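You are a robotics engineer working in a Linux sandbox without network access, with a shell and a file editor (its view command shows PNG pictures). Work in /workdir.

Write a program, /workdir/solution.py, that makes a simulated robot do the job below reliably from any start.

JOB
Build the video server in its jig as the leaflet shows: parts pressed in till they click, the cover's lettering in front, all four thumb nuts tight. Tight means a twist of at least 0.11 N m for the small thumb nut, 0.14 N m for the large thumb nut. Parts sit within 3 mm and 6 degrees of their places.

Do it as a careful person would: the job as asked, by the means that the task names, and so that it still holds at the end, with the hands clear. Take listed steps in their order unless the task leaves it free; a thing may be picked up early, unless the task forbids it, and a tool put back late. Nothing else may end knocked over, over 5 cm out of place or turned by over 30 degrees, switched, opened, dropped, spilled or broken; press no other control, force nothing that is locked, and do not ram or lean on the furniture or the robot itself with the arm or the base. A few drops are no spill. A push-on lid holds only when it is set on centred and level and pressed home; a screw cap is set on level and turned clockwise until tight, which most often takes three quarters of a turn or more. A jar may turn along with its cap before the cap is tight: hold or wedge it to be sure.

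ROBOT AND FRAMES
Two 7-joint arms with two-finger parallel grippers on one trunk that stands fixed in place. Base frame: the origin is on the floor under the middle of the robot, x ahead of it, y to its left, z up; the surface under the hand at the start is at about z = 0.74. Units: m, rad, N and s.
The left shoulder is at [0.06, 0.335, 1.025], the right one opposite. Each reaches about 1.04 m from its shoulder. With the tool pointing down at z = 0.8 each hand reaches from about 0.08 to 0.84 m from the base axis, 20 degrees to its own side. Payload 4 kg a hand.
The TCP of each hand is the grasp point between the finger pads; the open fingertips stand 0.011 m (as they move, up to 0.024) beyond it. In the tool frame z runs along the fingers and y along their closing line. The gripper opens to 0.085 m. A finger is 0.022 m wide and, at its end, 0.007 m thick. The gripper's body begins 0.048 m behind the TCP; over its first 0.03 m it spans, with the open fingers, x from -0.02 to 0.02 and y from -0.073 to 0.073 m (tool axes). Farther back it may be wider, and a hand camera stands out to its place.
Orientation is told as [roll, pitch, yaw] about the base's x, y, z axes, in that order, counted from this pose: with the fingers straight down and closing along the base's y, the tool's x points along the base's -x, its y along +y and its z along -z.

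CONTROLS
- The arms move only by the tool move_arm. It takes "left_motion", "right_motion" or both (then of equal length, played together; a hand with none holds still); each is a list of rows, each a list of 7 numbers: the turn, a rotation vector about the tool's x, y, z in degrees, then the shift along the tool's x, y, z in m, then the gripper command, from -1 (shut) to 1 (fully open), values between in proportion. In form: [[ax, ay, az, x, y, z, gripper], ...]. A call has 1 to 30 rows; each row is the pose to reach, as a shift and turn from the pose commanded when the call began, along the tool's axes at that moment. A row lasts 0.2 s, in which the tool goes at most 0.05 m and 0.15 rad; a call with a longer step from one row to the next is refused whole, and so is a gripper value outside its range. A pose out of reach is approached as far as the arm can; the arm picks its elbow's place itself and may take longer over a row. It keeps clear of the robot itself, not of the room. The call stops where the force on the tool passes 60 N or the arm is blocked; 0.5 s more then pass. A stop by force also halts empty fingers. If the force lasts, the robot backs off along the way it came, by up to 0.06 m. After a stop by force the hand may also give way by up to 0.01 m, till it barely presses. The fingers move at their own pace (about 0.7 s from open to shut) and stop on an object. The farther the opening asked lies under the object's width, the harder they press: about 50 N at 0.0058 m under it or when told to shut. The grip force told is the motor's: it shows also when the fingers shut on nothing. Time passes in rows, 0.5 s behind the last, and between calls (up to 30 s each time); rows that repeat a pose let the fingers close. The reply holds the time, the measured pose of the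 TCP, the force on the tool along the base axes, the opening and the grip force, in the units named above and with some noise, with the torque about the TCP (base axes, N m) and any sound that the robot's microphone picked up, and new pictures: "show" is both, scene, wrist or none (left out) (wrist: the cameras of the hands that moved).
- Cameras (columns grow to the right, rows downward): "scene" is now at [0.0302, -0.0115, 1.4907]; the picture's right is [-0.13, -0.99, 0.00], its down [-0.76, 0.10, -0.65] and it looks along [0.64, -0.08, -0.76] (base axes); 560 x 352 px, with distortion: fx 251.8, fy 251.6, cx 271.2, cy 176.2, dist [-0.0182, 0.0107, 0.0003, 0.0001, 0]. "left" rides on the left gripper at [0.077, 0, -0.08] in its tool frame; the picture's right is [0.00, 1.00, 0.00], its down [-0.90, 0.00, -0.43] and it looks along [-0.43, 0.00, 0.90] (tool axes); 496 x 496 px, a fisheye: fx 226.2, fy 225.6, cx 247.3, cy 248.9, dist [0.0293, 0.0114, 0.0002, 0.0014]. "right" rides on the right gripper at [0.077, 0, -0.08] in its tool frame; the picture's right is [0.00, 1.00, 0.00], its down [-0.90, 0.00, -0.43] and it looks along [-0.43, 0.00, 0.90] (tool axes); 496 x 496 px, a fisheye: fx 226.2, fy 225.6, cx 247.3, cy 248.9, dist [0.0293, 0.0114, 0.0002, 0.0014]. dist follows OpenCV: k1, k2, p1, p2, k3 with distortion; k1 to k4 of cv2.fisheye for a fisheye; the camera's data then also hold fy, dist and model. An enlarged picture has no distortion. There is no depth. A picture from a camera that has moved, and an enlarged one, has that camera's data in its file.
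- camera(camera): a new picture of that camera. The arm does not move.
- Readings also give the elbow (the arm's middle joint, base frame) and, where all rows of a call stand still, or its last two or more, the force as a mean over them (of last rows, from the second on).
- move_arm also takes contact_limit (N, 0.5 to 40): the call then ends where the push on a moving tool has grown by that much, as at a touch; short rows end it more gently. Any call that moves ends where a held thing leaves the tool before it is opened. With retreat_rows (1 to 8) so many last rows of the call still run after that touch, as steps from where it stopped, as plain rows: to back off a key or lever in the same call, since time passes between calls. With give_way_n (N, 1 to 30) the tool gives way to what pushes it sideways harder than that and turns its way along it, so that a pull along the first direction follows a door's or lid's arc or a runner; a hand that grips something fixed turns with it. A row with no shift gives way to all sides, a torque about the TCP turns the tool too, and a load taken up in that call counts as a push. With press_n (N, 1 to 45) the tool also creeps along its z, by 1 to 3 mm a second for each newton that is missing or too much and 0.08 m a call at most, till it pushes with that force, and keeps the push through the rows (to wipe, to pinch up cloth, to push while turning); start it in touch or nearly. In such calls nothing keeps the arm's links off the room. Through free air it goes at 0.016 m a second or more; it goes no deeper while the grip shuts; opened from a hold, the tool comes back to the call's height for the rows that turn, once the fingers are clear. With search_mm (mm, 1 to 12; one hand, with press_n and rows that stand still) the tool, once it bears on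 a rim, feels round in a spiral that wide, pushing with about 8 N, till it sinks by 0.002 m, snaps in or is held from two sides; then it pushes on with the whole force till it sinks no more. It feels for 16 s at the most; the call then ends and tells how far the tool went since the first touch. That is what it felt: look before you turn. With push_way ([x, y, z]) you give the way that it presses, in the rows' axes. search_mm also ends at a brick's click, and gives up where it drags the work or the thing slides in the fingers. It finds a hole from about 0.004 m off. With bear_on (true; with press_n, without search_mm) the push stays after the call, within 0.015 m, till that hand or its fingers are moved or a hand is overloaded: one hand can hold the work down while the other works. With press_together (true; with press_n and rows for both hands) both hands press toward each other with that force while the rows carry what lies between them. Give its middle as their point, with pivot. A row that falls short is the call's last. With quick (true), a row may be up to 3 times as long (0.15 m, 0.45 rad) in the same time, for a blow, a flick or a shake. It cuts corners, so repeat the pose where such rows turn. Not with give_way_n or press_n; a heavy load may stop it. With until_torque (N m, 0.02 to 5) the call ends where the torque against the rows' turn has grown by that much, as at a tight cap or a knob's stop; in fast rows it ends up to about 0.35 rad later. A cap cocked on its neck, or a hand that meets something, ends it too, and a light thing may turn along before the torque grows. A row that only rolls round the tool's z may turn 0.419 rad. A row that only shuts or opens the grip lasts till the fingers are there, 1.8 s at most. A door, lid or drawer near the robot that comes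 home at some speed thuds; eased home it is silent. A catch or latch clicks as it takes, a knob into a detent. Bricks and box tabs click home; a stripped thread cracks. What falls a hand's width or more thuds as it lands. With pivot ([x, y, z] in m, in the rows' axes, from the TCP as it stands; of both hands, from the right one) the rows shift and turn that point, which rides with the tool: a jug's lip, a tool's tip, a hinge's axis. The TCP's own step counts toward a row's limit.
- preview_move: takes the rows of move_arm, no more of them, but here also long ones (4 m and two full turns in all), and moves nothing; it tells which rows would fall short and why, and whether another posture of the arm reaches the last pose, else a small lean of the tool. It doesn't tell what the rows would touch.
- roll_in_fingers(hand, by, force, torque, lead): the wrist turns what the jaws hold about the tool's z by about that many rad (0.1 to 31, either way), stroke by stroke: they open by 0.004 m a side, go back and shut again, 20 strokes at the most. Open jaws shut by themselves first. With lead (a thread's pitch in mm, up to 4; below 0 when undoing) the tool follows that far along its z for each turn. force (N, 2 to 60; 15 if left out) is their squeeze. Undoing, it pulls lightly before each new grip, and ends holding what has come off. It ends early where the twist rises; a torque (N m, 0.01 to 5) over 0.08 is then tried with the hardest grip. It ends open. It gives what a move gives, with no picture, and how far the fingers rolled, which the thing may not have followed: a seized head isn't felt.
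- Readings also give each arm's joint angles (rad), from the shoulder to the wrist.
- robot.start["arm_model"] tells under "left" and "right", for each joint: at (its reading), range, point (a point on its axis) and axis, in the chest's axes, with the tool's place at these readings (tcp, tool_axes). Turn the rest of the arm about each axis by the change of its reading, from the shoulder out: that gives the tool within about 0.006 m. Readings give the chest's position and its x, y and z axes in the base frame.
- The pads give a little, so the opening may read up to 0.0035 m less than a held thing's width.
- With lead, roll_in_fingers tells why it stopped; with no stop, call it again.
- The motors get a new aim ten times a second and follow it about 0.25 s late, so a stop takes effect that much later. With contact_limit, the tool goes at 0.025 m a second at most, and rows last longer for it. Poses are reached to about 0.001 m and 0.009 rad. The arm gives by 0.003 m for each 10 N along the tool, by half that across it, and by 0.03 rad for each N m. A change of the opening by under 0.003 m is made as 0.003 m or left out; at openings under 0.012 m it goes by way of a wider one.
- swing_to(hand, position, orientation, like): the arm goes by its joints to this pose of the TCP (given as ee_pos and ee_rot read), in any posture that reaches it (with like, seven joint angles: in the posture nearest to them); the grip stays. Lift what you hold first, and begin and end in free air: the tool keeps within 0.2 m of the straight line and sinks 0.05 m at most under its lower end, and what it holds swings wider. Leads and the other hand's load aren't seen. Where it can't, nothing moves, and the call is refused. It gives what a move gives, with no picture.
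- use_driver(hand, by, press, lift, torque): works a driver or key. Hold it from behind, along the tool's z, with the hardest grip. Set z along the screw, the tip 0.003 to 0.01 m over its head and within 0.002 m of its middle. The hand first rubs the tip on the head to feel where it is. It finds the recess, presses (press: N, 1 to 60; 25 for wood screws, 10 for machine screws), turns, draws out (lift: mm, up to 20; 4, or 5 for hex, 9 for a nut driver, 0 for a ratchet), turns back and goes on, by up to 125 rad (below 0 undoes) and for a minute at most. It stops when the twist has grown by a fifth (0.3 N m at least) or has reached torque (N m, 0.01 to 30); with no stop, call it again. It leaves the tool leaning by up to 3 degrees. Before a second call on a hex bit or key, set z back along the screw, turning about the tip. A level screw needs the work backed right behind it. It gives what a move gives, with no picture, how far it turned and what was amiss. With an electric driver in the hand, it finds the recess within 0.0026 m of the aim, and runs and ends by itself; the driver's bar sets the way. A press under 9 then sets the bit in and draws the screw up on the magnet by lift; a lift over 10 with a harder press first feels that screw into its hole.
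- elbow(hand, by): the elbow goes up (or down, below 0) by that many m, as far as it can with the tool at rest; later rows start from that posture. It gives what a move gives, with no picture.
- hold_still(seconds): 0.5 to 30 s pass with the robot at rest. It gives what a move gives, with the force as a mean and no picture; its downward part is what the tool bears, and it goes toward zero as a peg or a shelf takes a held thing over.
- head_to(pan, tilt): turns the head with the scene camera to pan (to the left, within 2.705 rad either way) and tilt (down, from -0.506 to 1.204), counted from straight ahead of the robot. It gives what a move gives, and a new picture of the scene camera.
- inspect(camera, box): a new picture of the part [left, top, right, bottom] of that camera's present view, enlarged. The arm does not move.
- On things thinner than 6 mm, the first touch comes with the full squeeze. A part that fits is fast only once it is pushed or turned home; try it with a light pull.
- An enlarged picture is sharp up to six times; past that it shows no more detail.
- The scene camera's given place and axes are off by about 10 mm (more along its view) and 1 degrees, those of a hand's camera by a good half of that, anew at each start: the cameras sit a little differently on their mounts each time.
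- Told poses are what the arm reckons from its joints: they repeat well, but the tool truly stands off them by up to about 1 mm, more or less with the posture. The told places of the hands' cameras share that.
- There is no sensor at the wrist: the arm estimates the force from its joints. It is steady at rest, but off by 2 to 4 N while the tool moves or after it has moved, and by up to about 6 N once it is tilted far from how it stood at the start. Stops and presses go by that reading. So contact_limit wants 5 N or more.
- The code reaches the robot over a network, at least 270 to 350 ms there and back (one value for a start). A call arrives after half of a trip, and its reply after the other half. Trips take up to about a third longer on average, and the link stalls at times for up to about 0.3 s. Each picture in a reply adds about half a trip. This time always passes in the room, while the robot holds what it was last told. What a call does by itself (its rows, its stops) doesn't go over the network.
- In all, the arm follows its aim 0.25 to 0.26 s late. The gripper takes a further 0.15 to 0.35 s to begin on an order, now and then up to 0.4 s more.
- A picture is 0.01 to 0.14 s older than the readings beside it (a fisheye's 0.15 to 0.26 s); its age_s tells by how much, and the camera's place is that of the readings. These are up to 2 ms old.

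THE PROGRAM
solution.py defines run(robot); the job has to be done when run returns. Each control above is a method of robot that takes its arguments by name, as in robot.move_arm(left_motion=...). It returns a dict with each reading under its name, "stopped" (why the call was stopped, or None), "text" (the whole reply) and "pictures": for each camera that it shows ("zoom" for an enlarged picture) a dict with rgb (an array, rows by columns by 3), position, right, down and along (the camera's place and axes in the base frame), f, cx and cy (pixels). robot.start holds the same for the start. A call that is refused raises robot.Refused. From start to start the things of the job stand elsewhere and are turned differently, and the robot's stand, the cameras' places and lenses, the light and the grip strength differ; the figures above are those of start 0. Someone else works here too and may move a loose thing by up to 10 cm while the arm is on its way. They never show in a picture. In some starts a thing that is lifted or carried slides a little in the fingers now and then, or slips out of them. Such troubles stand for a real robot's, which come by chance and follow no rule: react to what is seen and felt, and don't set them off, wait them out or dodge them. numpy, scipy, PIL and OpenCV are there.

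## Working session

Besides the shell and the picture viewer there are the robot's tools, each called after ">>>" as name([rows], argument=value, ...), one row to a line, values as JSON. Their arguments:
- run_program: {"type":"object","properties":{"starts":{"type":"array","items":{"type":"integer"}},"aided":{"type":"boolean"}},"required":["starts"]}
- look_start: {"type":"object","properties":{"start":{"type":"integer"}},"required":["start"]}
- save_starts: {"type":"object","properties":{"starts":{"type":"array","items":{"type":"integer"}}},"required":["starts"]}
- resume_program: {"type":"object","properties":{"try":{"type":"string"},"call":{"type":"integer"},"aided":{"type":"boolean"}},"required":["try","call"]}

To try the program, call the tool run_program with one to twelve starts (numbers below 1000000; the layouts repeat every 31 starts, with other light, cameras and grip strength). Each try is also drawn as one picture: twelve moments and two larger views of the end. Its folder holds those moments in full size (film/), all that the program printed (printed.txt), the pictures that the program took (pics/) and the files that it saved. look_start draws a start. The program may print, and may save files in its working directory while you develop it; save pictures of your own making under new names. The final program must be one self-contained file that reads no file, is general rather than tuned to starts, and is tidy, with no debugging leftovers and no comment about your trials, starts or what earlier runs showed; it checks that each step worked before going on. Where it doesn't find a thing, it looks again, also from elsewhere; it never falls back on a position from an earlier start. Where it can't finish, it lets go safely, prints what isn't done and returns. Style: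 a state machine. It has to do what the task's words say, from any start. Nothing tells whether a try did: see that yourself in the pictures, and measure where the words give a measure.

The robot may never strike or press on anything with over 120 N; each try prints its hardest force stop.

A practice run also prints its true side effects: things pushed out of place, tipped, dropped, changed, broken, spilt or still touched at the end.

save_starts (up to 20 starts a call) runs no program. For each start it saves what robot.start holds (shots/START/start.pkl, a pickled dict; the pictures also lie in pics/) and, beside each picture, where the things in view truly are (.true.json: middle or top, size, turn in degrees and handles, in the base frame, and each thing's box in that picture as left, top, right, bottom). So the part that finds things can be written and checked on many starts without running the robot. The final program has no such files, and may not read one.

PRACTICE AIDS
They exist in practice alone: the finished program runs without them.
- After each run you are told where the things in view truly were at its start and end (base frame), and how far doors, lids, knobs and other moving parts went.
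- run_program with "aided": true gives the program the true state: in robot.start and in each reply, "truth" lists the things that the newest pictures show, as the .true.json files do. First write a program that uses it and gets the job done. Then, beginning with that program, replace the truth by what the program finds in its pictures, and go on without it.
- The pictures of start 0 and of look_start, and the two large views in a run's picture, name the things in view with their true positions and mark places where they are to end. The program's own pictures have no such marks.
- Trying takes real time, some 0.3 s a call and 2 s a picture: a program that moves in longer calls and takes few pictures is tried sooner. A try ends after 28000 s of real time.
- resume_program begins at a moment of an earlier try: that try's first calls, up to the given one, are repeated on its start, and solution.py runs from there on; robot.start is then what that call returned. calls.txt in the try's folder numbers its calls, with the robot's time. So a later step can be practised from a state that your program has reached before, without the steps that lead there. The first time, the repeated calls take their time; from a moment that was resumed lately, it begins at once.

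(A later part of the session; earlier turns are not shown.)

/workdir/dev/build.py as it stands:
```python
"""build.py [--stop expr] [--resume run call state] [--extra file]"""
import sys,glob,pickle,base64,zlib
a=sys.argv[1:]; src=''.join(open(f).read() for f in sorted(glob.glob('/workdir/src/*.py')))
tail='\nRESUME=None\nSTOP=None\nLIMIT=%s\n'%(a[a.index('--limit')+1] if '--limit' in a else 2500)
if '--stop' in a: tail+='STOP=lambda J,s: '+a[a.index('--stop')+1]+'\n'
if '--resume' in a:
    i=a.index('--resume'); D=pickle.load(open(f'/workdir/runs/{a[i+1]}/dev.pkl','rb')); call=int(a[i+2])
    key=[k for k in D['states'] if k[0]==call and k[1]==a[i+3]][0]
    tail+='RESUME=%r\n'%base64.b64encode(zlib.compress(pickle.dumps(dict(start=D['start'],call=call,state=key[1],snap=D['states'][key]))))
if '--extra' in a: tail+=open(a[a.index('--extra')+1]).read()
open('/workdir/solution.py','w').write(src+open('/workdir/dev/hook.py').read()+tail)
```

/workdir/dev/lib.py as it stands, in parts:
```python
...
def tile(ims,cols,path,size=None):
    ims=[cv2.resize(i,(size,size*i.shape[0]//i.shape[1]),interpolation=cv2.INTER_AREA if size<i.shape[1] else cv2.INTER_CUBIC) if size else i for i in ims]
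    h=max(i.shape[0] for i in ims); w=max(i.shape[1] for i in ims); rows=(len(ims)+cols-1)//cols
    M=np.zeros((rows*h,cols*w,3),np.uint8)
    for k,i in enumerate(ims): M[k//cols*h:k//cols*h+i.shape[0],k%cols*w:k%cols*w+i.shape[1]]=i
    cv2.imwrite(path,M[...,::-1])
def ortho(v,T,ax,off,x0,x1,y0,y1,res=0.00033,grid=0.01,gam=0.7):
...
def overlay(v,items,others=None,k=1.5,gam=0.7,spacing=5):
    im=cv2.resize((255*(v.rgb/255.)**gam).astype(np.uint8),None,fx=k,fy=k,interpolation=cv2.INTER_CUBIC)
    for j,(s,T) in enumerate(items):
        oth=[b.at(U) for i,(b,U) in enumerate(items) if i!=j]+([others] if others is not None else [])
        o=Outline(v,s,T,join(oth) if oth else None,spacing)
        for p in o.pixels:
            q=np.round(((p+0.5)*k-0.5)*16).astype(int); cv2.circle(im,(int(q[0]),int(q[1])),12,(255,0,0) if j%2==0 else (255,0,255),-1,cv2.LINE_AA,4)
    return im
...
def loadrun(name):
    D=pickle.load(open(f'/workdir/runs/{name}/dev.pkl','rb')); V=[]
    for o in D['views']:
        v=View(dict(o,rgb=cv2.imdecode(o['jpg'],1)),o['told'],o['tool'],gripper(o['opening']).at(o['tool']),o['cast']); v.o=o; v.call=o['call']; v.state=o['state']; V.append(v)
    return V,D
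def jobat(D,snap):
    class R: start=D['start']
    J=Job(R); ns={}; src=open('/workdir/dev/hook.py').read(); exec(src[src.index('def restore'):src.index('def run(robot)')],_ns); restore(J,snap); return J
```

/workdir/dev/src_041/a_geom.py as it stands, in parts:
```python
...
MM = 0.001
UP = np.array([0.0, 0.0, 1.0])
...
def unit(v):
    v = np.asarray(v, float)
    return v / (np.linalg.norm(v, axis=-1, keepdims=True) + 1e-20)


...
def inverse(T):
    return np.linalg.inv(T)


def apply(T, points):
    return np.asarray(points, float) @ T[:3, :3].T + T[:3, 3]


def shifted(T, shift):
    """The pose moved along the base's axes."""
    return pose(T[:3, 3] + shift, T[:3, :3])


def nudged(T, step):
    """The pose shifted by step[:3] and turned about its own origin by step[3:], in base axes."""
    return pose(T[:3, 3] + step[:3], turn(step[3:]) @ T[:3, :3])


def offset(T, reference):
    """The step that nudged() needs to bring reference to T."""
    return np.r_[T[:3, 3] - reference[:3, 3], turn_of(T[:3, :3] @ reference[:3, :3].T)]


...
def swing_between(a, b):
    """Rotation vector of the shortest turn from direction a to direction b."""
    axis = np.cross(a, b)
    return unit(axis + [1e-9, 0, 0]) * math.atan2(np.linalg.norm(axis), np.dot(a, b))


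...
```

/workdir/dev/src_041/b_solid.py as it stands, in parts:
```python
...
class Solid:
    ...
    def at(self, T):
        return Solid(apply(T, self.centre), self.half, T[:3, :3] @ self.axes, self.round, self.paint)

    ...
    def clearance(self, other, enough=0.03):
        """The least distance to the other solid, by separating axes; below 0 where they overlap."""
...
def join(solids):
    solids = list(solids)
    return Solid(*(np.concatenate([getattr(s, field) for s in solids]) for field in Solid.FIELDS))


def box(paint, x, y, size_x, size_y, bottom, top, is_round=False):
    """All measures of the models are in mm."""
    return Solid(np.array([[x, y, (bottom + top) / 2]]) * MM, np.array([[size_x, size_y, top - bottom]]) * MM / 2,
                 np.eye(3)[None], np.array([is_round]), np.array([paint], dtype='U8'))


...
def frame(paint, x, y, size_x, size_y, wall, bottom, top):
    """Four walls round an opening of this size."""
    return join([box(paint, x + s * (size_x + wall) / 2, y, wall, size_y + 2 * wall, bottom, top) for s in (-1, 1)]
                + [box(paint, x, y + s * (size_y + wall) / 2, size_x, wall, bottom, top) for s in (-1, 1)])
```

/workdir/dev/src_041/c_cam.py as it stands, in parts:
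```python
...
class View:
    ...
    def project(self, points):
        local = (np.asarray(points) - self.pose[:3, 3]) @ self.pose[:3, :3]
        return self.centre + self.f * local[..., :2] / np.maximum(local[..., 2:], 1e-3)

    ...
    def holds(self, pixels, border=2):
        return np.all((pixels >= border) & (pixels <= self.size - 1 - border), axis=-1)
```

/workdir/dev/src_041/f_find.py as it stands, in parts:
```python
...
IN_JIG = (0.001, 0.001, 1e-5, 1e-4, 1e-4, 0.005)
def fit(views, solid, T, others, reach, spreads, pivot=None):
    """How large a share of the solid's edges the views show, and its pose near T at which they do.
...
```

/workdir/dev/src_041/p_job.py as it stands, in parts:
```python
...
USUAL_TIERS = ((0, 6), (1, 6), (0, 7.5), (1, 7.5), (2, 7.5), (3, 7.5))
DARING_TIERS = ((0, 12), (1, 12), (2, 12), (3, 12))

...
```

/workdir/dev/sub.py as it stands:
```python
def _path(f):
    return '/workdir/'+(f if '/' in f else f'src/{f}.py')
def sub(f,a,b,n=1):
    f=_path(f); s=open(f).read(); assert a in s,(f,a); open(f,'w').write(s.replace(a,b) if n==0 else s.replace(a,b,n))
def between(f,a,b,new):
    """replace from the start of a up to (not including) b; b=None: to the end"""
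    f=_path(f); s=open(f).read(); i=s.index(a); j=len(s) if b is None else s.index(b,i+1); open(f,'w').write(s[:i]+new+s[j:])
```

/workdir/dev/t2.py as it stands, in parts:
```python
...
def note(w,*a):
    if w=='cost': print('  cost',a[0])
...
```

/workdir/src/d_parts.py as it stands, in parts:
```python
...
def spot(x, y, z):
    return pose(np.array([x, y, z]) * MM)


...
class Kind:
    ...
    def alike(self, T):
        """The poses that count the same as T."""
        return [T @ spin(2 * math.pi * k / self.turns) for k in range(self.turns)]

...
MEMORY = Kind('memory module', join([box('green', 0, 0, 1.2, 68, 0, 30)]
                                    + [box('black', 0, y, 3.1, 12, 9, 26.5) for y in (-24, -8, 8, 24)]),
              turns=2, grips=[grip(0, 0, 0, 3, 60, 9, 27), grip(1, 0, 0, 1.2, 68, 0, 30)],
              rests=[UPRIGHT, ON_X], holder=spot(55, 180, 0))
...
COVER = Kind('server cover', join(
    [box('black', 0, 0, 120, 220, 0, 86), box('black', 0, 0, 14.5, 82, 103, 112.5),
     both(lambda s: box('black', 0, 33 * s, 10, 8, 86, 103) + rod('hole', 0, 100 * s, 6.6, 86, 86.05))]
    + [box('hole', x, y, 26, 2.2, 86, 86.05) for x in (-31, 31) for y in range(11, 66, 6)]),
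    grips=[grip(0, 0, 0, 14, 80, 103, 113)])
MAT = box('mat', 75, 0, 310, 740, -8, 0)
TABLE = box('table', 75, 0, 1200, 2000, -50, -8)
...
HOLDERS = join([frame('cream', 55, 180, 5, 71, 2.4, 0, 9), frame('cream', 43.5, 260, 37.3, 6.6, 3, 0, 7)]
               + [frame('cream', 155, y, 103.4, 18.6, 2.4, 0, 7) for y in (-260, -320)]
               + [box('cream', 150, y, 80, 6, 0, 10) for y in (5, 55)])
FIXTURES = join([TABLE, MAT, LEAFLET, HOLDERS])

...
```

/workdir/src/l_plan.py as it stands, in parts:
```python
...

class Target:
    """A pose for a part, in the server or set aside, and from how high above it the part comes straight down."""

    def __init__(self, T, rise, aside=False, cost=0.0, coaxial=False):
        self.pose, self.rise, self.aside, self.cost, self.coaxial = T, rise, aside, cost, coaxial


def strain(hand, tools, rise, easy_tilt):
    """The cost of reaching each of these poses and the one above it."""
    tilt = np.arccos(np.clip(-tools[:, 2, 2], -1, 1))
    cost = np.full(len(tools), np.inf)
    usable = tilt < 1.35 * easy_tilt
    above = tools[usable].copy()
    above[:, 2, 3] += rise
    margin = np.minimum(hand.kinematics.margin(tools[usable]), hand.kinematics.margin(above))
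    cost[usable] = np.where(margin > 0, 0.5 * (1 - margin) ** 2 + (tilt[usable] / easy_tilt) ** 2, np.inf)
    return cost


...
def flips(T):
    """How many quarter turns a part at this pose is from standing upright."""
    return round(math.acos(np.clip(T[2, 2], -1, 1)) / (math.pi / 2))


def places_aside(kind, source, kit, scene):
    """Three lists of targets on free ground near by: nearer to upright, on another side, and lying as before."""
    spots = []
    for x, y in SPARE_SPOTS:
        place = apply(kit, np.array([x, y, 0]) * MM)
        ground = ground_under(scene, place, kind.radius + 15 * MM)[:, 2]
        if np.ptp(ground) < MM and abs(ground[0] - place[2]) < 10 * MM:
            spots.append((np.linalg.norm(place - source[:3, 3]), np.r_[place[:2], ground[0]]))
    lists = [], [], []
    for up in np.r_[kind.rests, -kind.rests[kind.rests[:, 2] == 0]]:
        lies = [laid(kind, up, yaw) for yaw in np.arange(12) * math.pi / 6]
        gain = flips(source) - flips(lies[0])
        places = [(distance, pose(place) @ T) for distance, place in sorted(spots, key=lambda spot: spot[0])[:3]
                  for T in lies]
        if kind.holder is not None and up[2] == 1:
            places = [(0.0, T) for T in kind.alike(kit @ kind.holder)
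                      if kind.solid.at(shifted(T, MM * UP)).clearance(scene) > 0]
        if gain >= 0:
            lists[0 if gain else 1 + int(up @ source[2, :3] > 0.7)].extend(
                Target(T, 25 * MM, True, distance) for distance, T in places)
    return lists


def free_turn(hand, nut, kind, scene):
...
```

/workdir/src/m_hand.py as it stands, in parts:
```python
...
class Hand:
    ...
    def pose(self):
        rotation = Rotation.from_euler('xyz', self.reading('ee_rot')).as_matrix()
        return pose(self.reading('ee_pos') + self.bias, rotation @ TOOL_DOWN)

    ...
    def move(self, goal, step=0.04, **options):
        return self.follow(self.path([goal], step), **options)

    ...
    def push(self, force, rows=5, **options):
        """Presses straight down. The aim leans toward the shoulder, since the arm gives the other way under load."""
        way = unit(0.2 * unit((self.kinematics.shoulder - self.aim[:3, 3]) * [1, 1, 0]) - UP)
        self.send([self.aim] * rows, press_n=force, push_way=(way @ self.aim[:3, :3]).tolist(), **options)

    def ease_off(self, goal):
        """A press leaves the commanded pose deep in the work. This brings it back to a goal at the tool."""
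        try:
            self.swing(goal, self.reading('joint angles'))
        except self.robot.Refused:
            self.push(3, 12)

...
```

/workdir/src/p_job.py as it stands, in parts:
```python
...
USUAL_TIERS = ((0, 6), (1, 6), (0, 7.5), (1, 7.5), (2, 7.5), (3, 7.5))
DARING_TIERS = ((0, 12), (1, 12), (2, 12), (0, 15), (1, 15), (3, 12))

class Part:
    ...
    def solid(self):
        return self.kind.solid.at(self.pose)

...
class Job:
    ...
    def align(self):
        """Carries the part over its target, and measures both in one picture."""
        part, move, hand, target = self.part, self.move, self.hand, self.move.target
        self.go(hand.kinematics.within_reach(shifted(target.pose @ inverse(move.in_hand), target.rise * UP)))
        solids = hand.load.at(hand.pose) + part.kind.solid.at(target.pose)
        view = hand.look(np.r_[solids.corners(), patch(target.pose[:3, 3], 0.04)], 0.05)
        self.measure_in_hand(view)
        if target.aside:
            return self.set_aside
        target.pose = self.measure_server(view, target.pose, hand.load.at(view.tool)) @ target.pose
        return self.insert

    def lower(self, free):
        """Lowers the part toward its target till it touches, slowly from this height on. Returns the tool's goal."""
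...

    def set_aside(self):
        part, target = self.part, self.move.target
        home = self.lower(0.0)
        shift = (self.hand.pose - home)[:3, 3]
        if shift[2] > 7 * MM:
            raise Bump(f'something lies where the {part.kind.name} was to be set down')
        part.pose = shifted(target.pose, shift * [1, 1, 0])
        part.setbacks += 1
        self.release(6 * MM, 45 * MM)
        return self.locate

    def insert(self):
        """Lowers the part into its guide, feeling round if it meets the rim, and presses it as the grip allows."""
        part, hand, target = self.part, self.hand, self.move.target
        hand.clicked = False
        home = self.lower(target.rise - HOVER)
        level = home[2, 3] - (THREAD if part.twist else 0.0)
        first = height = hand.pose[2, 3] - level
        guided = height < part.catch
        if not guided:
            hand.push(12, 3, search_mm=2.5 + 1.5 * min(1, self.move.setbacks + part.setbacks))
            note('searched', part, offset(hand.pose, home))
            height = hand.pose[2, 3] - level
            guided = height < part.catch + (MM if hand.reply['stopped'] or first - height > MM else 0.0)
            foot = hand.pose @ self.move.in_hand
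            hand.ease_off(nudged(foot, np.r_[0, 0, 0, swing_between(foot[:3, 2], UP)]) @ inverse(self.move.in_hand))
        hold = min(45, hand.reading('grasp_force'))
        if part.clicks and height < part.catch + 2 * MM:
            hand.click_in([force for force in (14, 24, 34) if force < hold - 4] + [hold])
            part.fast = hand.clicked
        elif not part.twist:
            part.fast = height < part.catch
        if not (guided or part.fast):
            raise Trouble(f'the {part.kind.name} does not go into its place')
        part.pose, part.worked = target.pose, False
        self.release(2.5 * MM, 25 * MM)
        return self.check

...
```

```bash
cd /workdir; export OMP_NUM_THREADS=1 OPENBLAS_NUM_THREADS=1; sed -n 196,225p src/f_find.py; cat > dev/t.py <<'E'
exec(open('/workdir/dev/lib.py').read())
V,D=loadrun('042_start71')
ims=[]
for v in V:
    if v.state=='align':
        J=jobat(D,v.o['snap'])
        t=J.move.target.pose
        if np.linalg.norm((inverse(J.kit)@t)[:2,3]-[0.055,0.18])<0.005:
            H=HOLDERS.at(J.kit)
            load=MEMORY.solid.at(v.tool@J.move.in_hand)
            oth=join([TABLE.at(J.kit),MAT.at(J.kit),load])
            one=frame('cream', 55, 180, 5, 71, 2.4, 0, 9)
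            s,T=fit([v],one,J.kit,oth,3*MM,IN_JIG,t)
            print(v.call,s,offset(T@inverse(J.kit)@t,t)*1000)
            ims.append(overlay(v,[(one,T),(MEMORY.solid,v.tool@J.move.in_hand)],v.hand,k=1.3))
tile(ims[:2],2,'v/t.png',800)
E
python dev/t.py
```

```text
# How far a thing may be from where it is expected: spreads of its shifts and of its turns.
LEVEL = (0.005, 0.005, 0.001, 0.005, 0.005, 0.1)
LOOSE = (0.005, 0.005, 0.005, 0.2, 0.2, 0.1)
LYING = (0.002, 0.002, 0.0004, 0.005, 0.005, 0.03)
HELD = (0.001, 0.0004, 0.0005, 0.004, 0.01, 0.004)
SLID = (0.003, 0.0004, 0.003, 0.004, 0.1, 0.004)
GUIDED = (0.001, 0.001, 0.003, 0.02, 0.02, 0.02)
IN_JIG = (0.001, 0.001, 1e-5, 1e-4, 1e-4, 0.005)


def fit(views, solid, T, others, reach, spreads, pivot=None):
    """How large a share of the solid's edges the views show, and its pose near T at which they do.

    The spreads tell how far it may shift along and turn about the pivot's axes. Each camera has play along its
    line of sight, so that a thing which looks a little too large is not taken to be nearer."""
    corners = solid.at(T).corners()
    if pivot is None:
        pivot = pose(corners.mean(0))

    def placed(x):
        return pivot @ nudged(np.eye(4), x[:6]) @ inverse(pivot) @ T

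    def term(index, view):
        sight = pivot[:3, 3] - view.told[:3, 3]
        axes = turn(swing_between(UP, unit(sight)))
        across = 0.3 * MM if len(views) > 1 else 0.01 * MM
        along = np.linalg.norm(sight) * 0.5 * MM / min(0.1, np.ptp(corners, axis=0).max())
        play = axes * [across, across, along]
        return (view, solid, others + view.hand,
                lambda x: (shifted(view.told, play @ x[6 + 3 * index:9 + 3 * index]), placed(x)))
419 0.3934602191846804 [ 3.257  -0.1534  0.0013 -0.0146 -0.0139 13.9568]
478 0.46978833461576475 [ 0.4037 -0.1237  0.      0.0007  0.0027 -2.1389]
546 0.44421039492034514 [ 2.0133  0.1214  0.0007  0.0056  0.0066 -5.8025]
606 0.3534454785750036 [ 1.1958  1.1256  0.0012  0.0005  0.0012 -1.2621]
676 0.4063536714367479 [ 0.7848 -0.0158  0.0001 -0.0009 -0.0012  4.2923]
746 0.37611299366309997 [ 2.6879  0.1415  0.0013  0.0068  0.0078 -5.9428]
```

View /workdir/v/t.png

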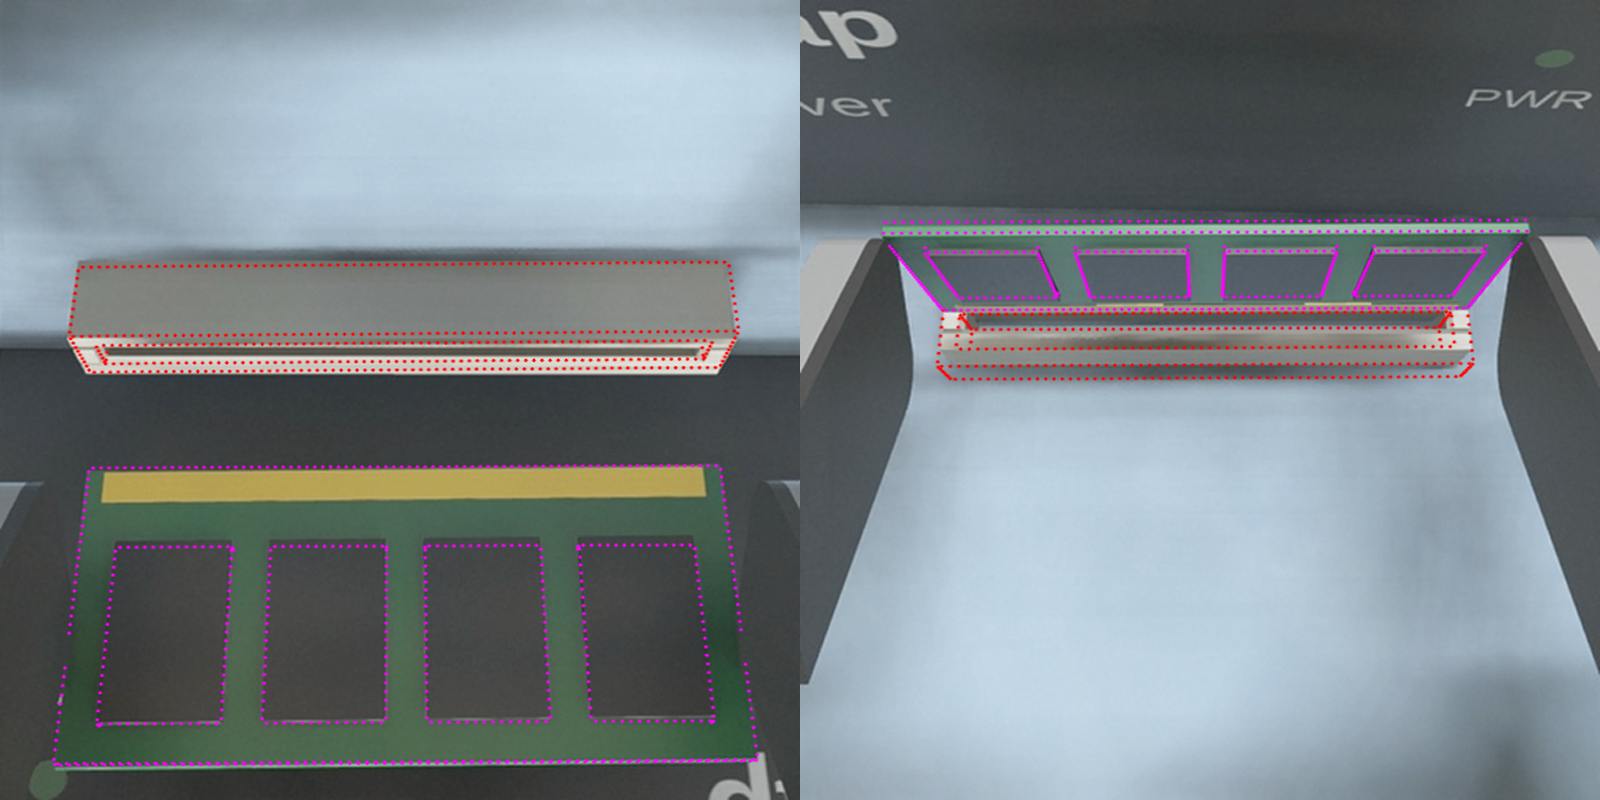

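```bash
cd /workdir; export OMP_NUM_THREADS=1 OPENBLAS_NUM_THREADS=1; cat > dev/t.py <<'E'
exec(open('/workdir/dev/lib.py').read())
V,D=loadrun('042_start71')
ims=[]
sel=[]
for v in V:
    J=jobat(D,v.o['snap'])
    c=apply(J.kit,np.array([0.055,0.18,0.005]))
    p=v.project(c[None])
    if v.state=='align' and v.holds(p,60)[0] and v.f/np.linalg.norm(c-v.pose[:3,3])>4000:
        sel.append((v,J))
print([v.call for v,J in sel])
for v,J in sel[:6]:
    im=ortho(v,J.kit,(1,0),0.009,0.135,0.225,0.040,0.070,res=0.00012,grid=0.005)
    ims.append(im)
tile(ims,2,'v/t.png')
E
python dev/t.py
```

```text
[419, 478, 546, 606, 676, 746]
```

View /workdir/v/t.png

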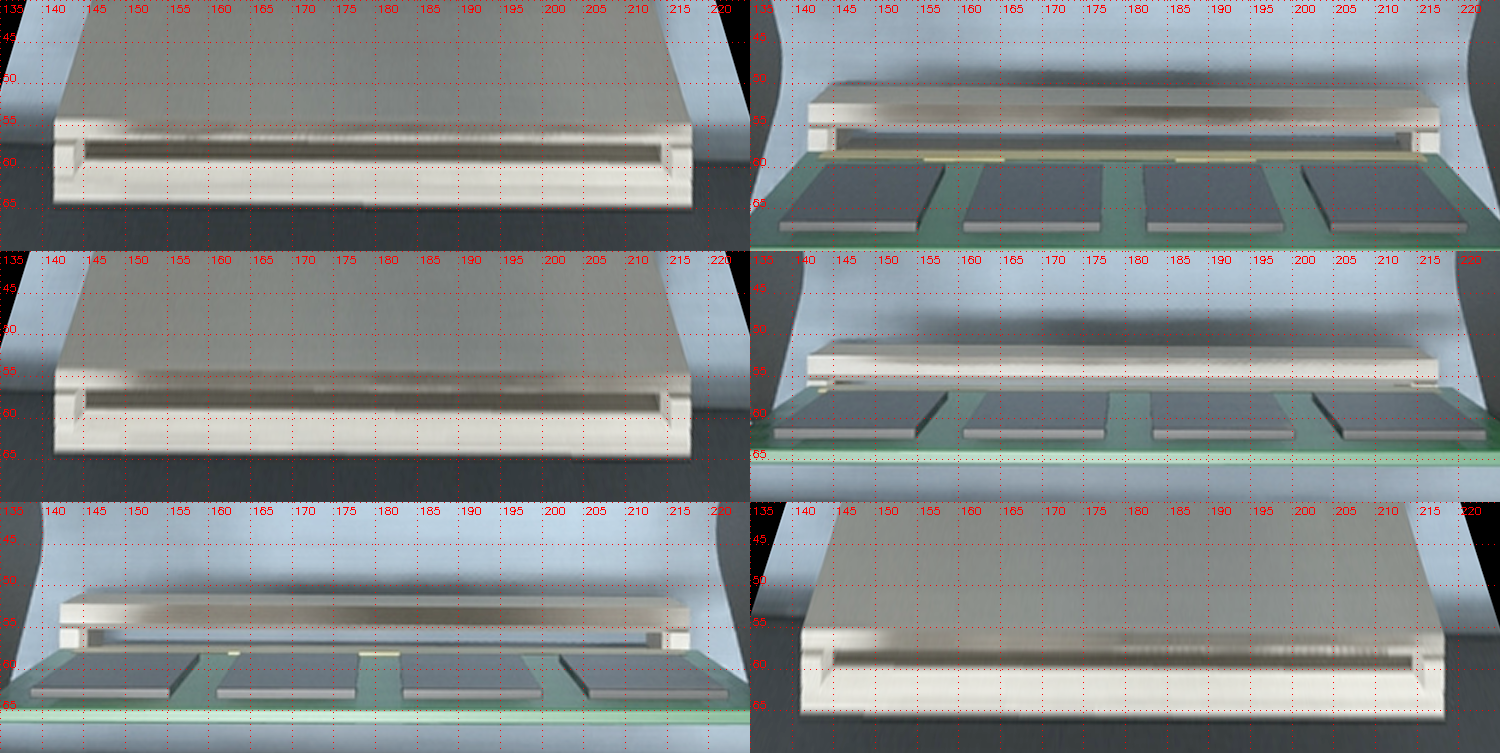

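```bash
cd /workdir; export OMP_NUM_THREADS=1 OPENBLAS_NUM_THREADS=1; grep -n "^def frame" -A10 src/b_solid.py; cat > dev/t.py <<'E'
exec(open('/workdir/dev/lib.py').read())
V,D=loadrun('042_start71')
sel=[]
for v in V:
    J=jobat(D,v.o['snap'])
    c=apply(J.kit,np.array([0.055,0.18,0.005]))
    p=v.project(c[None])
    if v.holds(p,60)[0] and v.f/np.linalg.norm(c-v.pose[:3,3])>2500:
        sel.append((v,J)); print(v.call,v.state,round(v.f/np.linalg.norm(c-v.pose[:3,3])),unit(c-v.pose[:3,3]))
def build(a,b,w,h): return frame('cream',0,0,a-2*w,b-2*w,w,0,h)
def build2(a,b,h,sa,sb): return join([box('cream',0,0,a,b,0,h)])
ims=[]
for v,J in sel:
    if v.state!='align': continue
    load=MEMORY.solid.at(v.tool@J.move.in_hand)
    oth=join([TABLE.at(J.kit),MAT.at(J.kit),load,v.hand]+[p.solid() for p in J.parts if p.kind is COVER])
    for h in (10,):
      for a in (8.2,9):
        S=box('cream',0,0,a,76,0,h)
        T0=J.kit@spot(55,180,0)
        s,T=fit([v],S,T0,oth,4*MM,(0.003,0.003,0.001,0.003,0.003,0.01))
        print(v.call,a,h,round(s,2),offset(T,T0)*1000)
    ims.append(overlay(v,[(S,T)],oth,k=1.3))
tile(ims[:6],3,'v/t.png',660)
E
python dev/t.py
```

```text
125:def frame(paint, x, y, size_x, size_y, wall, bottom, top):
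126-    """Four walls round an opening of this size."""
127-    return join([box(paint, x + s * (size_x + wall) / 2, y, wall, size_y + 2 * wall, bottom, top) for s in (-1, 1)]
128-                + [box(paint, x, y + s * (size_y + wall) / 2, size_x, wall, bottom, top) for s in (-1, 1)])
129-
419 align 5348 [ 0.8869  0.0124 -0.4617]
478 align 4117 [ 0.2334  0.0045 -0.9724]
546 align 5292 [ 0.8901  0.0007 -0.4558]
606 align 4014 [ 0.162   0.0062 -0.9868]
676 align 4126 [ 0.15   -0.0004 -0.9887]
746 align 5421 [ 0.921   0.0082 -0.3895]
419 8.2 10 0.64 [ 3.1123 -0.3147 -0.0272  0.226  -0.4503  0.6769]
419 9 10 0.84 [ 3.3386 -0.2746 -0.2072  0.9224  2.5347 -4.2699]
478 8.2 10 0.76 [ 1.6577 -0.1275 -0.5355  0.2991 -0.5148 -6.2614]
478 9 10 0.77 [ 2.0616 -0.1471 -0.5544  0.2592 -0.5366 -6.2376]
546 8.2 10 0.68 [ 3.1978 -0.2616 -0.2194  1.2863 -1.7927 -8.4954]
546 9 10 0.81 [ 3.2028 -0.2795 -0.4387  0.8719 -4.1742 -5.6826]
606 8.2 10 0.78 [ 1.8455 -0.2832 -0.528   0.249   1.851  -7.9178]
606 9 10 0.78 [ 2.2451 -0.2953 -0.5338  0.2618  1.7787 -7.8644]
676 8.2 10 0.79 [ 1.5418 -0.1604 -0.9085  0.0019 -0.0188 -6.8244]
676 9 10 0.79 [ 1.9425 -0.1394 -0.9247 -0.0039 -0.027  -6.8953]
746 8.2 10 0.62 [ 3.114  -0.3897  0.2417 -0.2004  1.5596  2.7906]
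746 9 10 0.67 [ 2.9023 -0.3104 -0.0463  1.058  -2.8379 -5.4857]
```

View /workdir/v/t.png

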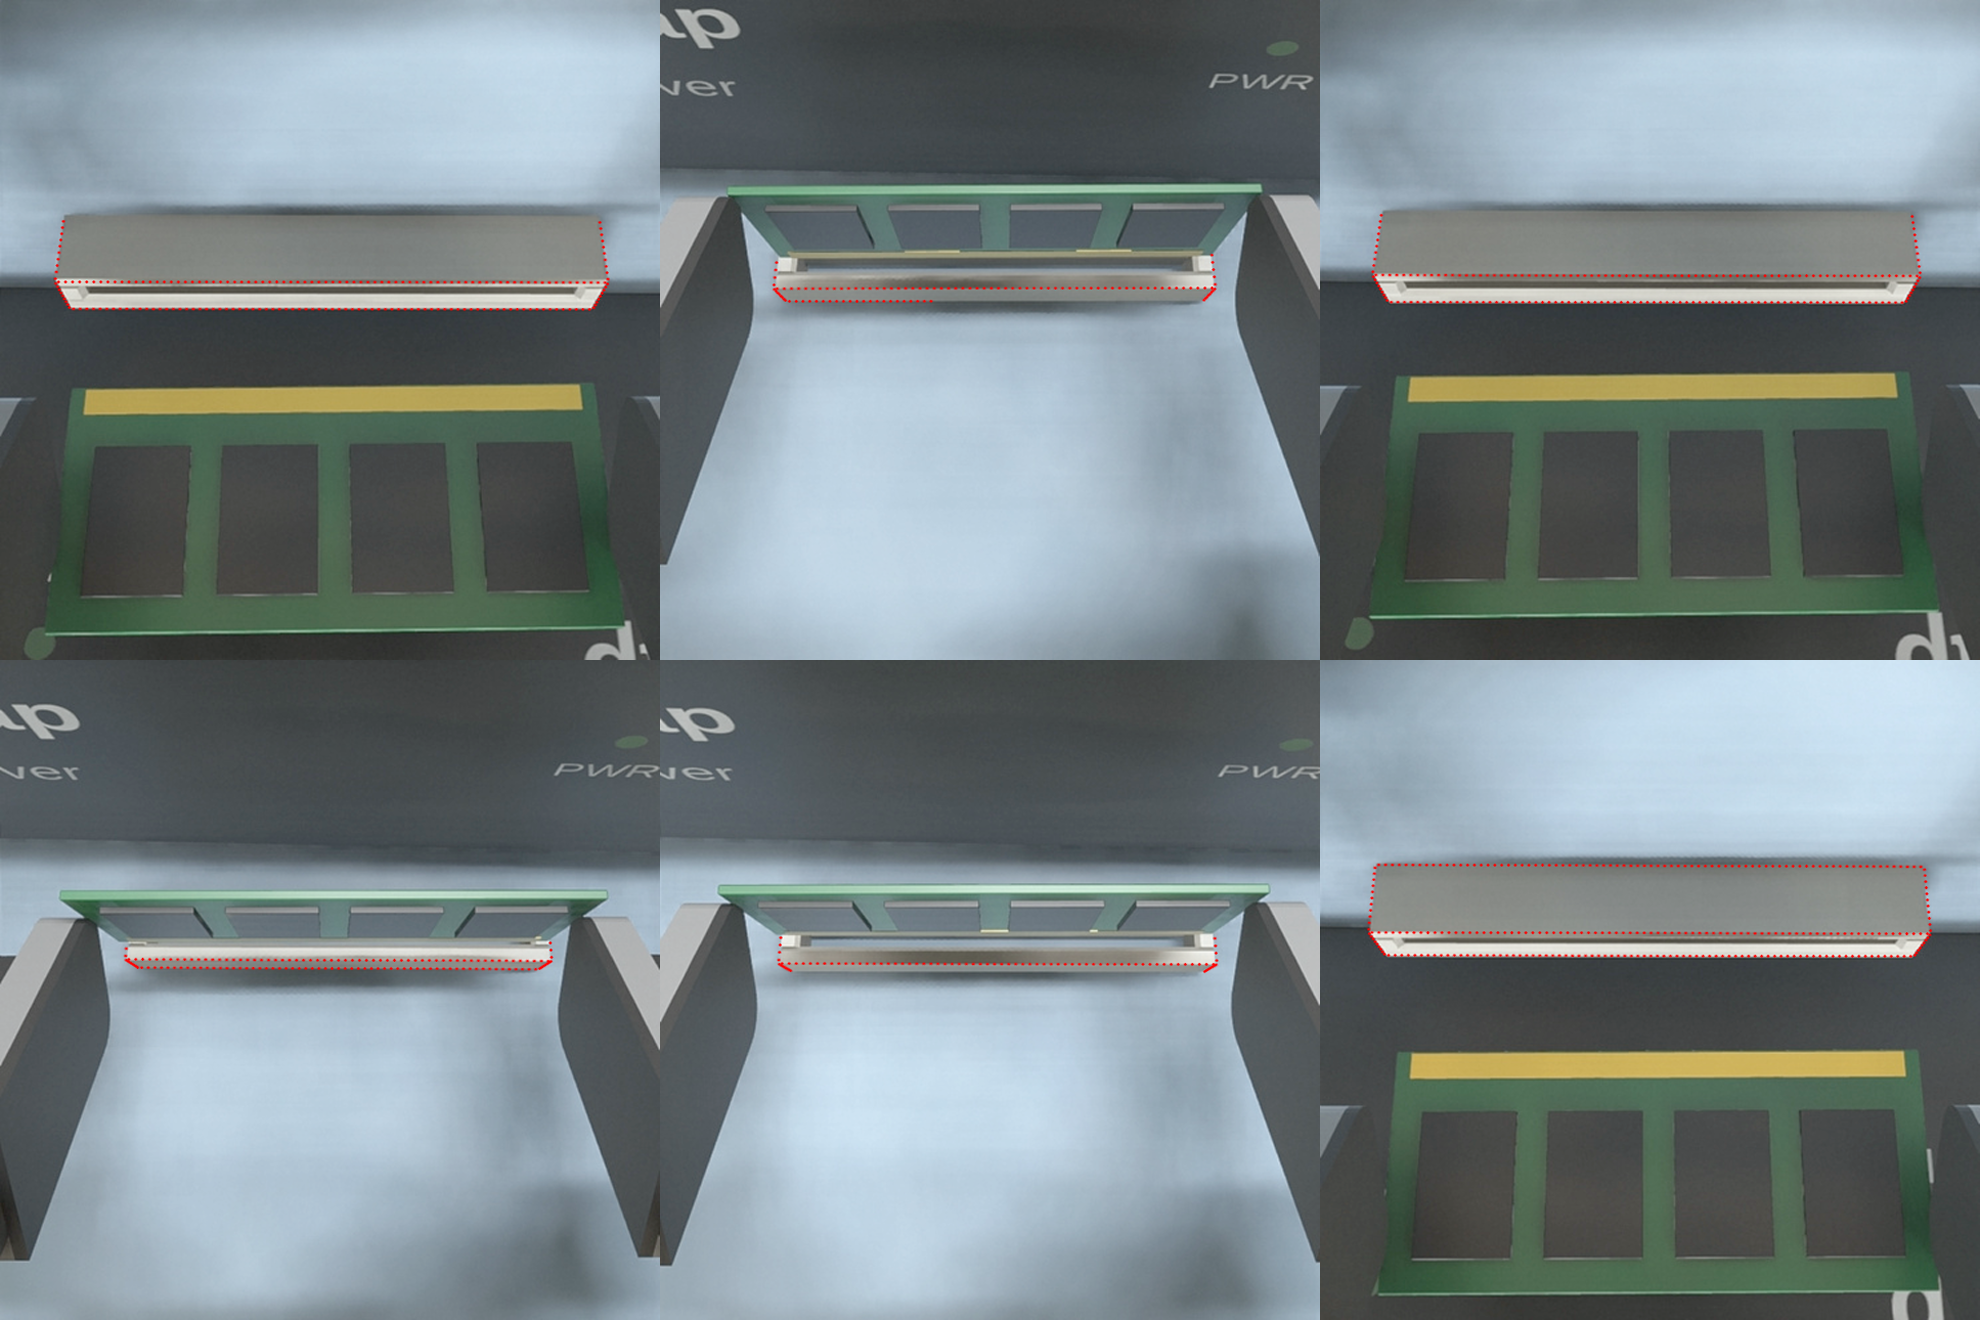

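```bash
cd /workdir; export OMP_NUM_THREADS=1 OPENBLAS_NUM_THREADS=1; cat > dev/p.py <<'E'
exec(open('/workdir/dev/sub.py').read())
sub('d_parts',"frame('cream', 55, 180, 5, 71, 2.4, 0, 9)","frame('cream', 55, 180, 4.4, 71.2, 2.4, 0, 10)")
sub('d_parts',"FIXTURES = join(","SLOTTED_BLOCK = box('cream', 0, 0, 9.2, 76, 0, 10)\nFIXTURES = join(")
sub('p_job',"DARING_TIERS = ((0, 12), (1, 12), (2, 12), (0, 15), (1, 15), (3, 12))","DARING_TIERS = ((0, 12), (1, 12), (2, 12), (3, 12))")
sub('p_job','''        if target.aside:
            return self.set_aside
        target.pose = self.measure''','''        if part.kind.holder is not None and target.aside and not flips(target.pose):
            others = join([MAT.at(self.kit), hand.load.at(view.tool)])
            share, T = fit([view], SLOTTED_BLOCK, target.pose, others, 4 * MM, ON_KIT)
            note('holder', share, offset(T, target.pose) * 1000)
            target.pose = T if share > 0.5 else target.pose
        if target.aside:
            return self.set_aside
        target.pose = self.measure''')
sub('f_find',"IN_JIG = ","ON_KIT = (0.003, 0.003, 0.0007, 1e-4, 1e-4, 0.01)\nIN_JIG = ")
E
python dev/p.py; python dev/build.py --resume 041_start71 390 plan --stop "J.part.kind is SINK" --limit 1700; python - <<'E'
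import pickle
D=pickle.load(open('/workdir/runs/041_start71/dev.pkl','rb'))
print([k for k in D['states'] if k[1]=='plan'])
E
N=30 dev/lr 041_start71 280 400 "plan|TROUBLE|recognise mem"
```

```text
[(85, 'plan'), (109, 'plan'), (160, 'plan'), (227, 'plan'), (250, 'plan'), (276, 'plan'), (296, 'plan'), (323, 'plan'), (370, 'plan'), (390, 'plan'), (409, 'plan'), (428, 'plan'), (447, 'plan'), (466, 'plan'), (488, 'plan'), (517, 'plan'), (541, 'plan'), (565, 'plan'), (592, 'plan'), (620, 'plan'), (647, 'plan'), (673, 'plan'), (723, 'plan')]
[296 820s] # plan network card left tool [-0.    0.   41.01] z [ 0.  0. -1.] y [ 0. -1.  0.] w 10.0  [-8.  -8.  11.6] tilts [0, 0]
[323 871s] # recognise memory module 0.86/0.59 0.86/0.59 0.86/0.60 err [-0.19  1.34 -0.56] tilt 0/0
[323 871s] # plan memory module left tool [-1.69  0.   45.85] z [ 0.07 -0.   -1.  ] y [-1.   -0.   -0.07] w 3.0  [-42.   21.   11.6] tilts [4, 4]
[327 888s] !! TROUBLE the fingers met something on their way to the memory module
[370 994s] # recognise memory module 0.83/0.62 0.83/0.62 0.82/0.62 err [-0.56  1.38 -0.38] tilt 0/0
[370 994s] # plan memory module left tool [-2.38  0.   33.07] z [ 0.13  0.   -0.99] y [0. 1. 0.] w 68.0 aside [-30.   200.    -0.06] tilts [8, 8]
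[390 1043s] # recognise memory module 0.98/0.70 0.98/0.70 0.92/0.69 err [-0.77  1.23 -0.24] tilt 90/90
[390 1043s] # plan memory module left tool [17.4   0.   19.66] z [-0.97  0.   -0.26] y [ 0. -1. -0.] w 68.0 aside [-37.6  187.07   1.51] tilts [15, 15]
```

>>> resume_program(try="041_start71", call=390, aided=true)

```text
start 71: the program ran to its end; ended at 1482 s after 130 calls; force stops 0; side effects: none; picture: runs/044_start71/film.png
truly, at the start (base frame, m): main board middle [0.73, -0.04, 0.766], turned -90.0 degrees; server cover middle [0.74, 0.165, 0.804], turned -90.0 degrees; small thumb nut middle [0.58, 0.08, 0.753], turned -90.0 degrees; small thumb nut middle [0.6, 0.145, 0.753], turned 59.0 degrees; heat sink middle [0.742, -0.137, 0.76], turned 99.0 degrees; memory module middle [0.635, 0.11, 0.763], turned -90.0 degrees; network card middle [0.619, 0.227, 0.753], turned 39.0 degrees; power block middle [0.565, 0.193, 0.758], turned -54.0 degrees; cooling fan middle [0.644, -0.446, 0.752], turned -25.0 degrees; disk cage middle [0.73, -0.25, 0.763], turned -90.0 degrees; small disk middle [0.735, -0.33, 0.783], turned -90.0 degrees; small disk middle [0.735, -0.39, 0.783], turned -90.0 degrees; large thumb nut middle [0.612, -0.222, 0.754], turned 24.0 degrees; large thumb nut middle [0.6, -0.275, 0.754], turned -90.0 degrees; server chassis middle [0.58, -0.07, 0.797], turned -90.0 degrees; server kit board middle [0.655, -0.07, 0.749], turned -90.0 degrees
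truly, at the end (base frame, m): main board middle [0.579, -0.035, 0.766], turned -90.0 degrees; server cover middle [0.714, 0.107, 0.804], turned -91.0 degrees; small thumb nut middle [0.548, 0.001, 0.765], turned -124.0 degrees; small thumb nut middle [0.612, -0.075, 0.765], turned 32.0 degrees; heat sink middle [0.742, -0.137, 0.76], turned 99.0 degrees; memory module middle [0.536, -0.049, 0.775], turned -90.0 degrees; network card middle [0.571, -0.078, 0.78], turned 90.0 degrees; power block middle [0.587, 0.006, 0.773], turned 90.0 degrees; cooling fan middle [0.644, -0.447, 0.751], turned -24.0 degrees; disk cage middle [0.73, -0.25, 0.763], turned -90.0 degrees; small disk middle [0.735, -0.33, 0.783], turned -90.0 degrees; small disk middle [0.735, -0.39, 0.783], turned -90.0 degrees; large thumb nut middle [0.612, -0.222, 0.754], turned 24.0 degrees; large thumb nut middle [0.6, -0.275, 0.754], turned -90.0 degrees; server chassis middle [0.58, -0.069, 0.797], turned -90.0 degrees; server kit board middle [0.655, -0.07, 0.749], turned -90.0 degrees
Trouble: something lies where the memory module was to be set down
seated 6 calls 520 pics 26 cpu 222
```

```bash
cd /workdir; N=70 dev/lr 044_start71 390 520 "plan|TROUBLE|holder|down|in hand|pressed|check|searched|gripped|recognise mem"
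```

```text
[391 0s] # plan memory module left tool [17.4   0.   19.66] z [-0.97  0.   -0.26] y [ 0. -1. -0.] w 68.0 aside [-37.6  187.07   1.51] tilts [15, 15]
[396 1087s] # gripped memory module 0.068 0.068 43.5
[400 1092s] # in hand memory module 0.63 [-0.22  0.02 -0.11 -0.14  0.86  0.19] err [-0.45  1.53 -0.74] tilt 91/91
[404 1098s] # down memory module [-0.59  0.1  -0.57  0.02 -0.04  0.43] F [0.7 1.7 0.3] w 0.068
[412 1115s] # recognise memory module 1.03/0.76 1.03/0.76 0.84/0.65 err [-0.4   0.66 -0.33] tilt 89/90
[412 1115s] # plan memory module left tool [17.3  0.  24.4] z [-0.61  0.   -0.79] y [ 0. -1. -0.] w 68.0 aside [ 55. 180.   0.] tilts [52, 38]
[417 1157s] # gripped memory module 0.068 0.068 43.5
[421 1164s] # in hand memory module 0.68 [ 0.26 -0.06  0.17 -0.03  0.03  0.01] err [-0.55  0.64 -0.01] tilt 0/1
[421 1164s] # holder 0.8494 [ 2.92 -0.34 -0.39  0.   -0.   -6.19]
[425 1170s] # down memory module [ 0.13 -0.02  8.6  -0.03  0.36  0.08] F [-1.9  0.5 -0.7] w 0.068
[425 1170s] !! TROUBLE something lies where the memory module was to be set down
[429 1180s] # in hand memory module 0.7 [-0.05  0.05  0.21 -0.02 -0.41 -0.01] err [-0.2   0.82 -0.94] tilt 89/90
[433 1186s] # down memory module [ 1.1   0.08  0.01  0.2  -0.12 -0.14] F [1.4 0.6 0.9] w 0.068
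[473 1311s] # recognise memory module 0.98/0.66 0.98/0.66 0.98/0.66 err [-0.38  0.63 -0.16] tilt 89/90
[473 1311s] # plan memory module left tool [18.37  0.   29.09] z [-0.79  0.   -0.61] y [0. 1. 0.] w 68.0 aside [ 55. 180.   0.] tilts [37, 53]
[479 1356s] # gripped memory module 0.068 0.068 43.8
[483 1363s] # in hand memory module 0.71 [ 0.89 -0.02  0.07 -0.05  1.39  0.01] err [-0.44  0.94 -0.4 ] tilt 1/1
[483 1363s] # holder 0.7497 [ 2.3  -0.08 -0.37  0.   -0.   -6.99]
[486 1369s] # down memory module [ 0.32  0.22 -0.05 -0.08 -0.27 -0.  ] F [ 0.5 -0.5 -0.1] w 0.068
[496 1393s] # recognise memory module 0.84/0.67 0.84/0.67 0.84/0.67 err [ 0.71  0.89 -0.63] tilt 0/3
[496 1393s] # plan memory module left tool [ 2.38  0.   33.07] z [-0.13  0.   -0.99] y [ 0. -1. -0.] w 68.0  [-42.   21.   11.6] tilts [7, 8]
[502 1440s] # gripped memory module 0.068 0.068 43.3
[506 1445s] # in hand memory module 0.66 [ 0.84 -0.07  0.1  -0.05  1.51  0.09] err [-0.56  0.28 -0.21] tilt 2/2
[510 1452s] # down memory module [-0.19  0.16  5.83 -0.22 -0.26 -0.17] F [-0.6  0.8 -0.7] w 0.068
[511 1469s] # searched memory module [-0.99  1.26  4.43 -1.36  0.87  0.3 ] F [ 0.29 -1.16  7.16] w 0.068
[513 1472s] # pressed 14 [-0.3   0.    0.    0.01 -0.52  0.06] F [-1.86  1.94 12.4 ] w 0.068
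[514 1474s] # pressed 24 [-0.5   0.   -1.4  -0.22 -0.86  0.19] F [-3.58  3.28 22.63] w 0.068
[515 1476s] # pressed 34 [-0.4  -0.1  -6.   -0.27 -1.44  0.18] F [-2.91  3.23 29.67] w 0.068
[516 1477s] # pressed 0 [-0.4  -0.2  -5.9  -0.27 -1.32  0.18] F [0.1 0.7 1. ] w 0.068
[520 1481s] # check memory module 0.84 [-0.22  0.38 -1.3   0.02 -0.77 -0.16] err [ 0.29  1.19 -2.18] tilt 1/3
```

```bash
cd /workdir; export OMP_NUM_THREADS=1 OPENBLAS_NUM_THREADS=1; cat > dev/p.py <<'E'
exec(open('/workdir/dev/sub.py').read())
between('l_plan','class Target:','def strain','''class Target:
    """A pose for a part, in the server or set aside, and from how high above it the part comes straight down."""

    def __init__(self, T, rise, aside=False, cost=0.0, coaxial=False, in_holder=False):
        self.pose, self.rise, self.aside, self.cost = T, rise, aside, cost
        self.coaxial, self.in_holder = coaxial, in_holder


''')
between('l_plan',"        places = [(distance, pose(place) @ T)","    return lists",'''        if kind.holder is not None and up[2] == 1:
            targets = [Target(T, 25 * MM, True, in_holder=True) for T in kind.alike(kit @ kind.holder)
                       if kind.solid.at(shifted(T, MM * UP)).clearance(scene) > 0]
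        else:
            targets = [Target(pose(place) @ T, 25 * MM, True, distance)
                       for distance, place in sorted(spots, key=lambda spot: spot[0])[:3] for T in lies]
        if gain >= 0:
            lists[0 if gain else 1 + int(up @ source[2, :3] > 0.7)].extend(targets)
''')
sub('p_job',"        if part.kind.holder is not None and target.aside and not flips(target.pose):","        if target.in_holder:")
sub('p_job','''    def set_aside(self):
        part, target = self.part, self.move.target
        home = self.lower(0.0)
''','''    def feel_round(self):
        """Feels for the guide on whose rim the part stands. Tells how far it has sunk, and whether it was taken in."""
        hand, in_hand, level = self.hand, self.move.in_hand, self.hand.pose[2, 3]
        hand.push(12, 3, search_mm=2.5 + 1.5 * min(1, self.move.setbacks + self.part.setbacks))
        sunk, foot = level - hand.pose[2, 3], hand.pose @ in_hand
        taken = hand.reply['stopped'] or sunk > MM
        note('searched', self.part, offset(foot, self.move.target.pose))
        hand.ease_off(nudged(foot, np.r_[0, 0, 0, swing_between(foot[:3, 2], UP)]) @ inverse(in_hand))
        return sunk, taken

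    def set_aside(self):
        part, target = self.part, self.move.target
        home = self.lower(0.0)
        if target.in_holder and (self.hand.pose - home)[2, 3] > 5 * MM:
            self.feel_round()
''')
between('p_job',"        first = height = hand.pose[2, 3] - level","        hold = min(45",'''        height = hand.pose[2, 3] - level
        guided = height < part.catch
        if not guided:
            sunk, taken = self.feel_round()
            height -= sunk
            guided = height < part.catch + (MM if taken else 0.0)
''')
E
python dev/p.py; grep -n "def set_aside" -B12 -A42 src/p_job.py | head -80; python dev/build.py --resume 044_start71 412 plan --stop "J.part.kind is SINK" --limit 1700
```

```text
443-        return home
444-
445-    def feel_round(self):
446-        """Feels for the guide on whose rim the part stands. Tells how far it has sunk, and whether it was taken in."""
447-        hand, in_hand, level = self.hand, self.move.in_hand, self.hand.pose[2, 3]
448-        hand.push(12, 3, search_mm=2.5 + 1.5 * min(1, self.move.setbacks + self.part.setbacks))
449-        sunk, foot = level - hand.pose[2, 3], hand.pose @ in_hand
450-        taken = hand.reply['stopped'] or sunk > MM
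451-        note('searched', self.part, offset(foot, self.move.target.pose))
452-        hand.ease_off(nudged(foot, np.r_[0, 0, 0, swing_between(foot[:3, 2], UP)]) @ inverse(in_hand))
453-        return sunk, taken
454-
455:    def set_aside(self):
456-        part, target = self.part, self.move.target
457-        home = self.lower(0.0)
458-        if target.in_holder and (self.hand.pose - home)[2, 3] > 5 * MM:
459-            self.feel_round()
460-        shift = (self.hand.pose - home)[:3, 3]
461-        if shift[2] > 7 * MM:
462-            raise Bump(f'something lies where the {part.kind.name} was to be set down')
463-        part.pose = shifted(target.pose, shift * [1, 1, 0])
464-        part.setbacks += 1
465-        self.release(6 * MM, 45 * MM)
466-        return self.locate
467-
468-    def insert(self):
469-        """Lowers the part into its guide, feeling round if it meets the rim, and presses it as the grip allows."""
470-        part, hand, target = self.part, self.hand, self.move.target
471-        hand.clicked = False
472-        home = self.lower(target.rise - HOVER)
473-        level = home[2, 3] - (THREAD if part.twist else 0.0)
474-        height = hand.pose[2, 3] - level
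475-        guided = height < part.catch
476-        if not guided:
477-            sunk, taken = self.feel_round()
478-            height -= sunk
479-            guided = height < part.catch + (MM if taken else 0.0)
480-        hold = min(45, hand.reading('grasp_force'))
481-        if part.clicks and height < part.catch + 2 * MM:
482-            hand.click_in([force for force in (14, 24, 34) if force < hold - 4] + [hold])
483-            part.fast = hand.clicked
484-        elif not part.twist:
485-            part.fast = height < part.catch
486-        if not (guided or part.fast):
487-            raise Trouble(f'the {part.kind.name} does not go into its place')
488-        part.pose, part.worked = target.pose, False
489-        self.release(2.5 * MM, 25 * MM)
490-        return self.check
491-
492-    def check(self):
493-        """A look at the part in its seat. If that leaves a doubt, it is measured afresh."""
494-        part = self.part
495-        view = self.hand.look(np.r_[part.solid().corners(), patch(part.centre(), 0.04)], 0.05)
496-        share, T = fit([view], part.kind.solid, part.pose, self.scene(part), 3 * MM, GUIDED)
497-        note('check', part, share, T, view)
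```

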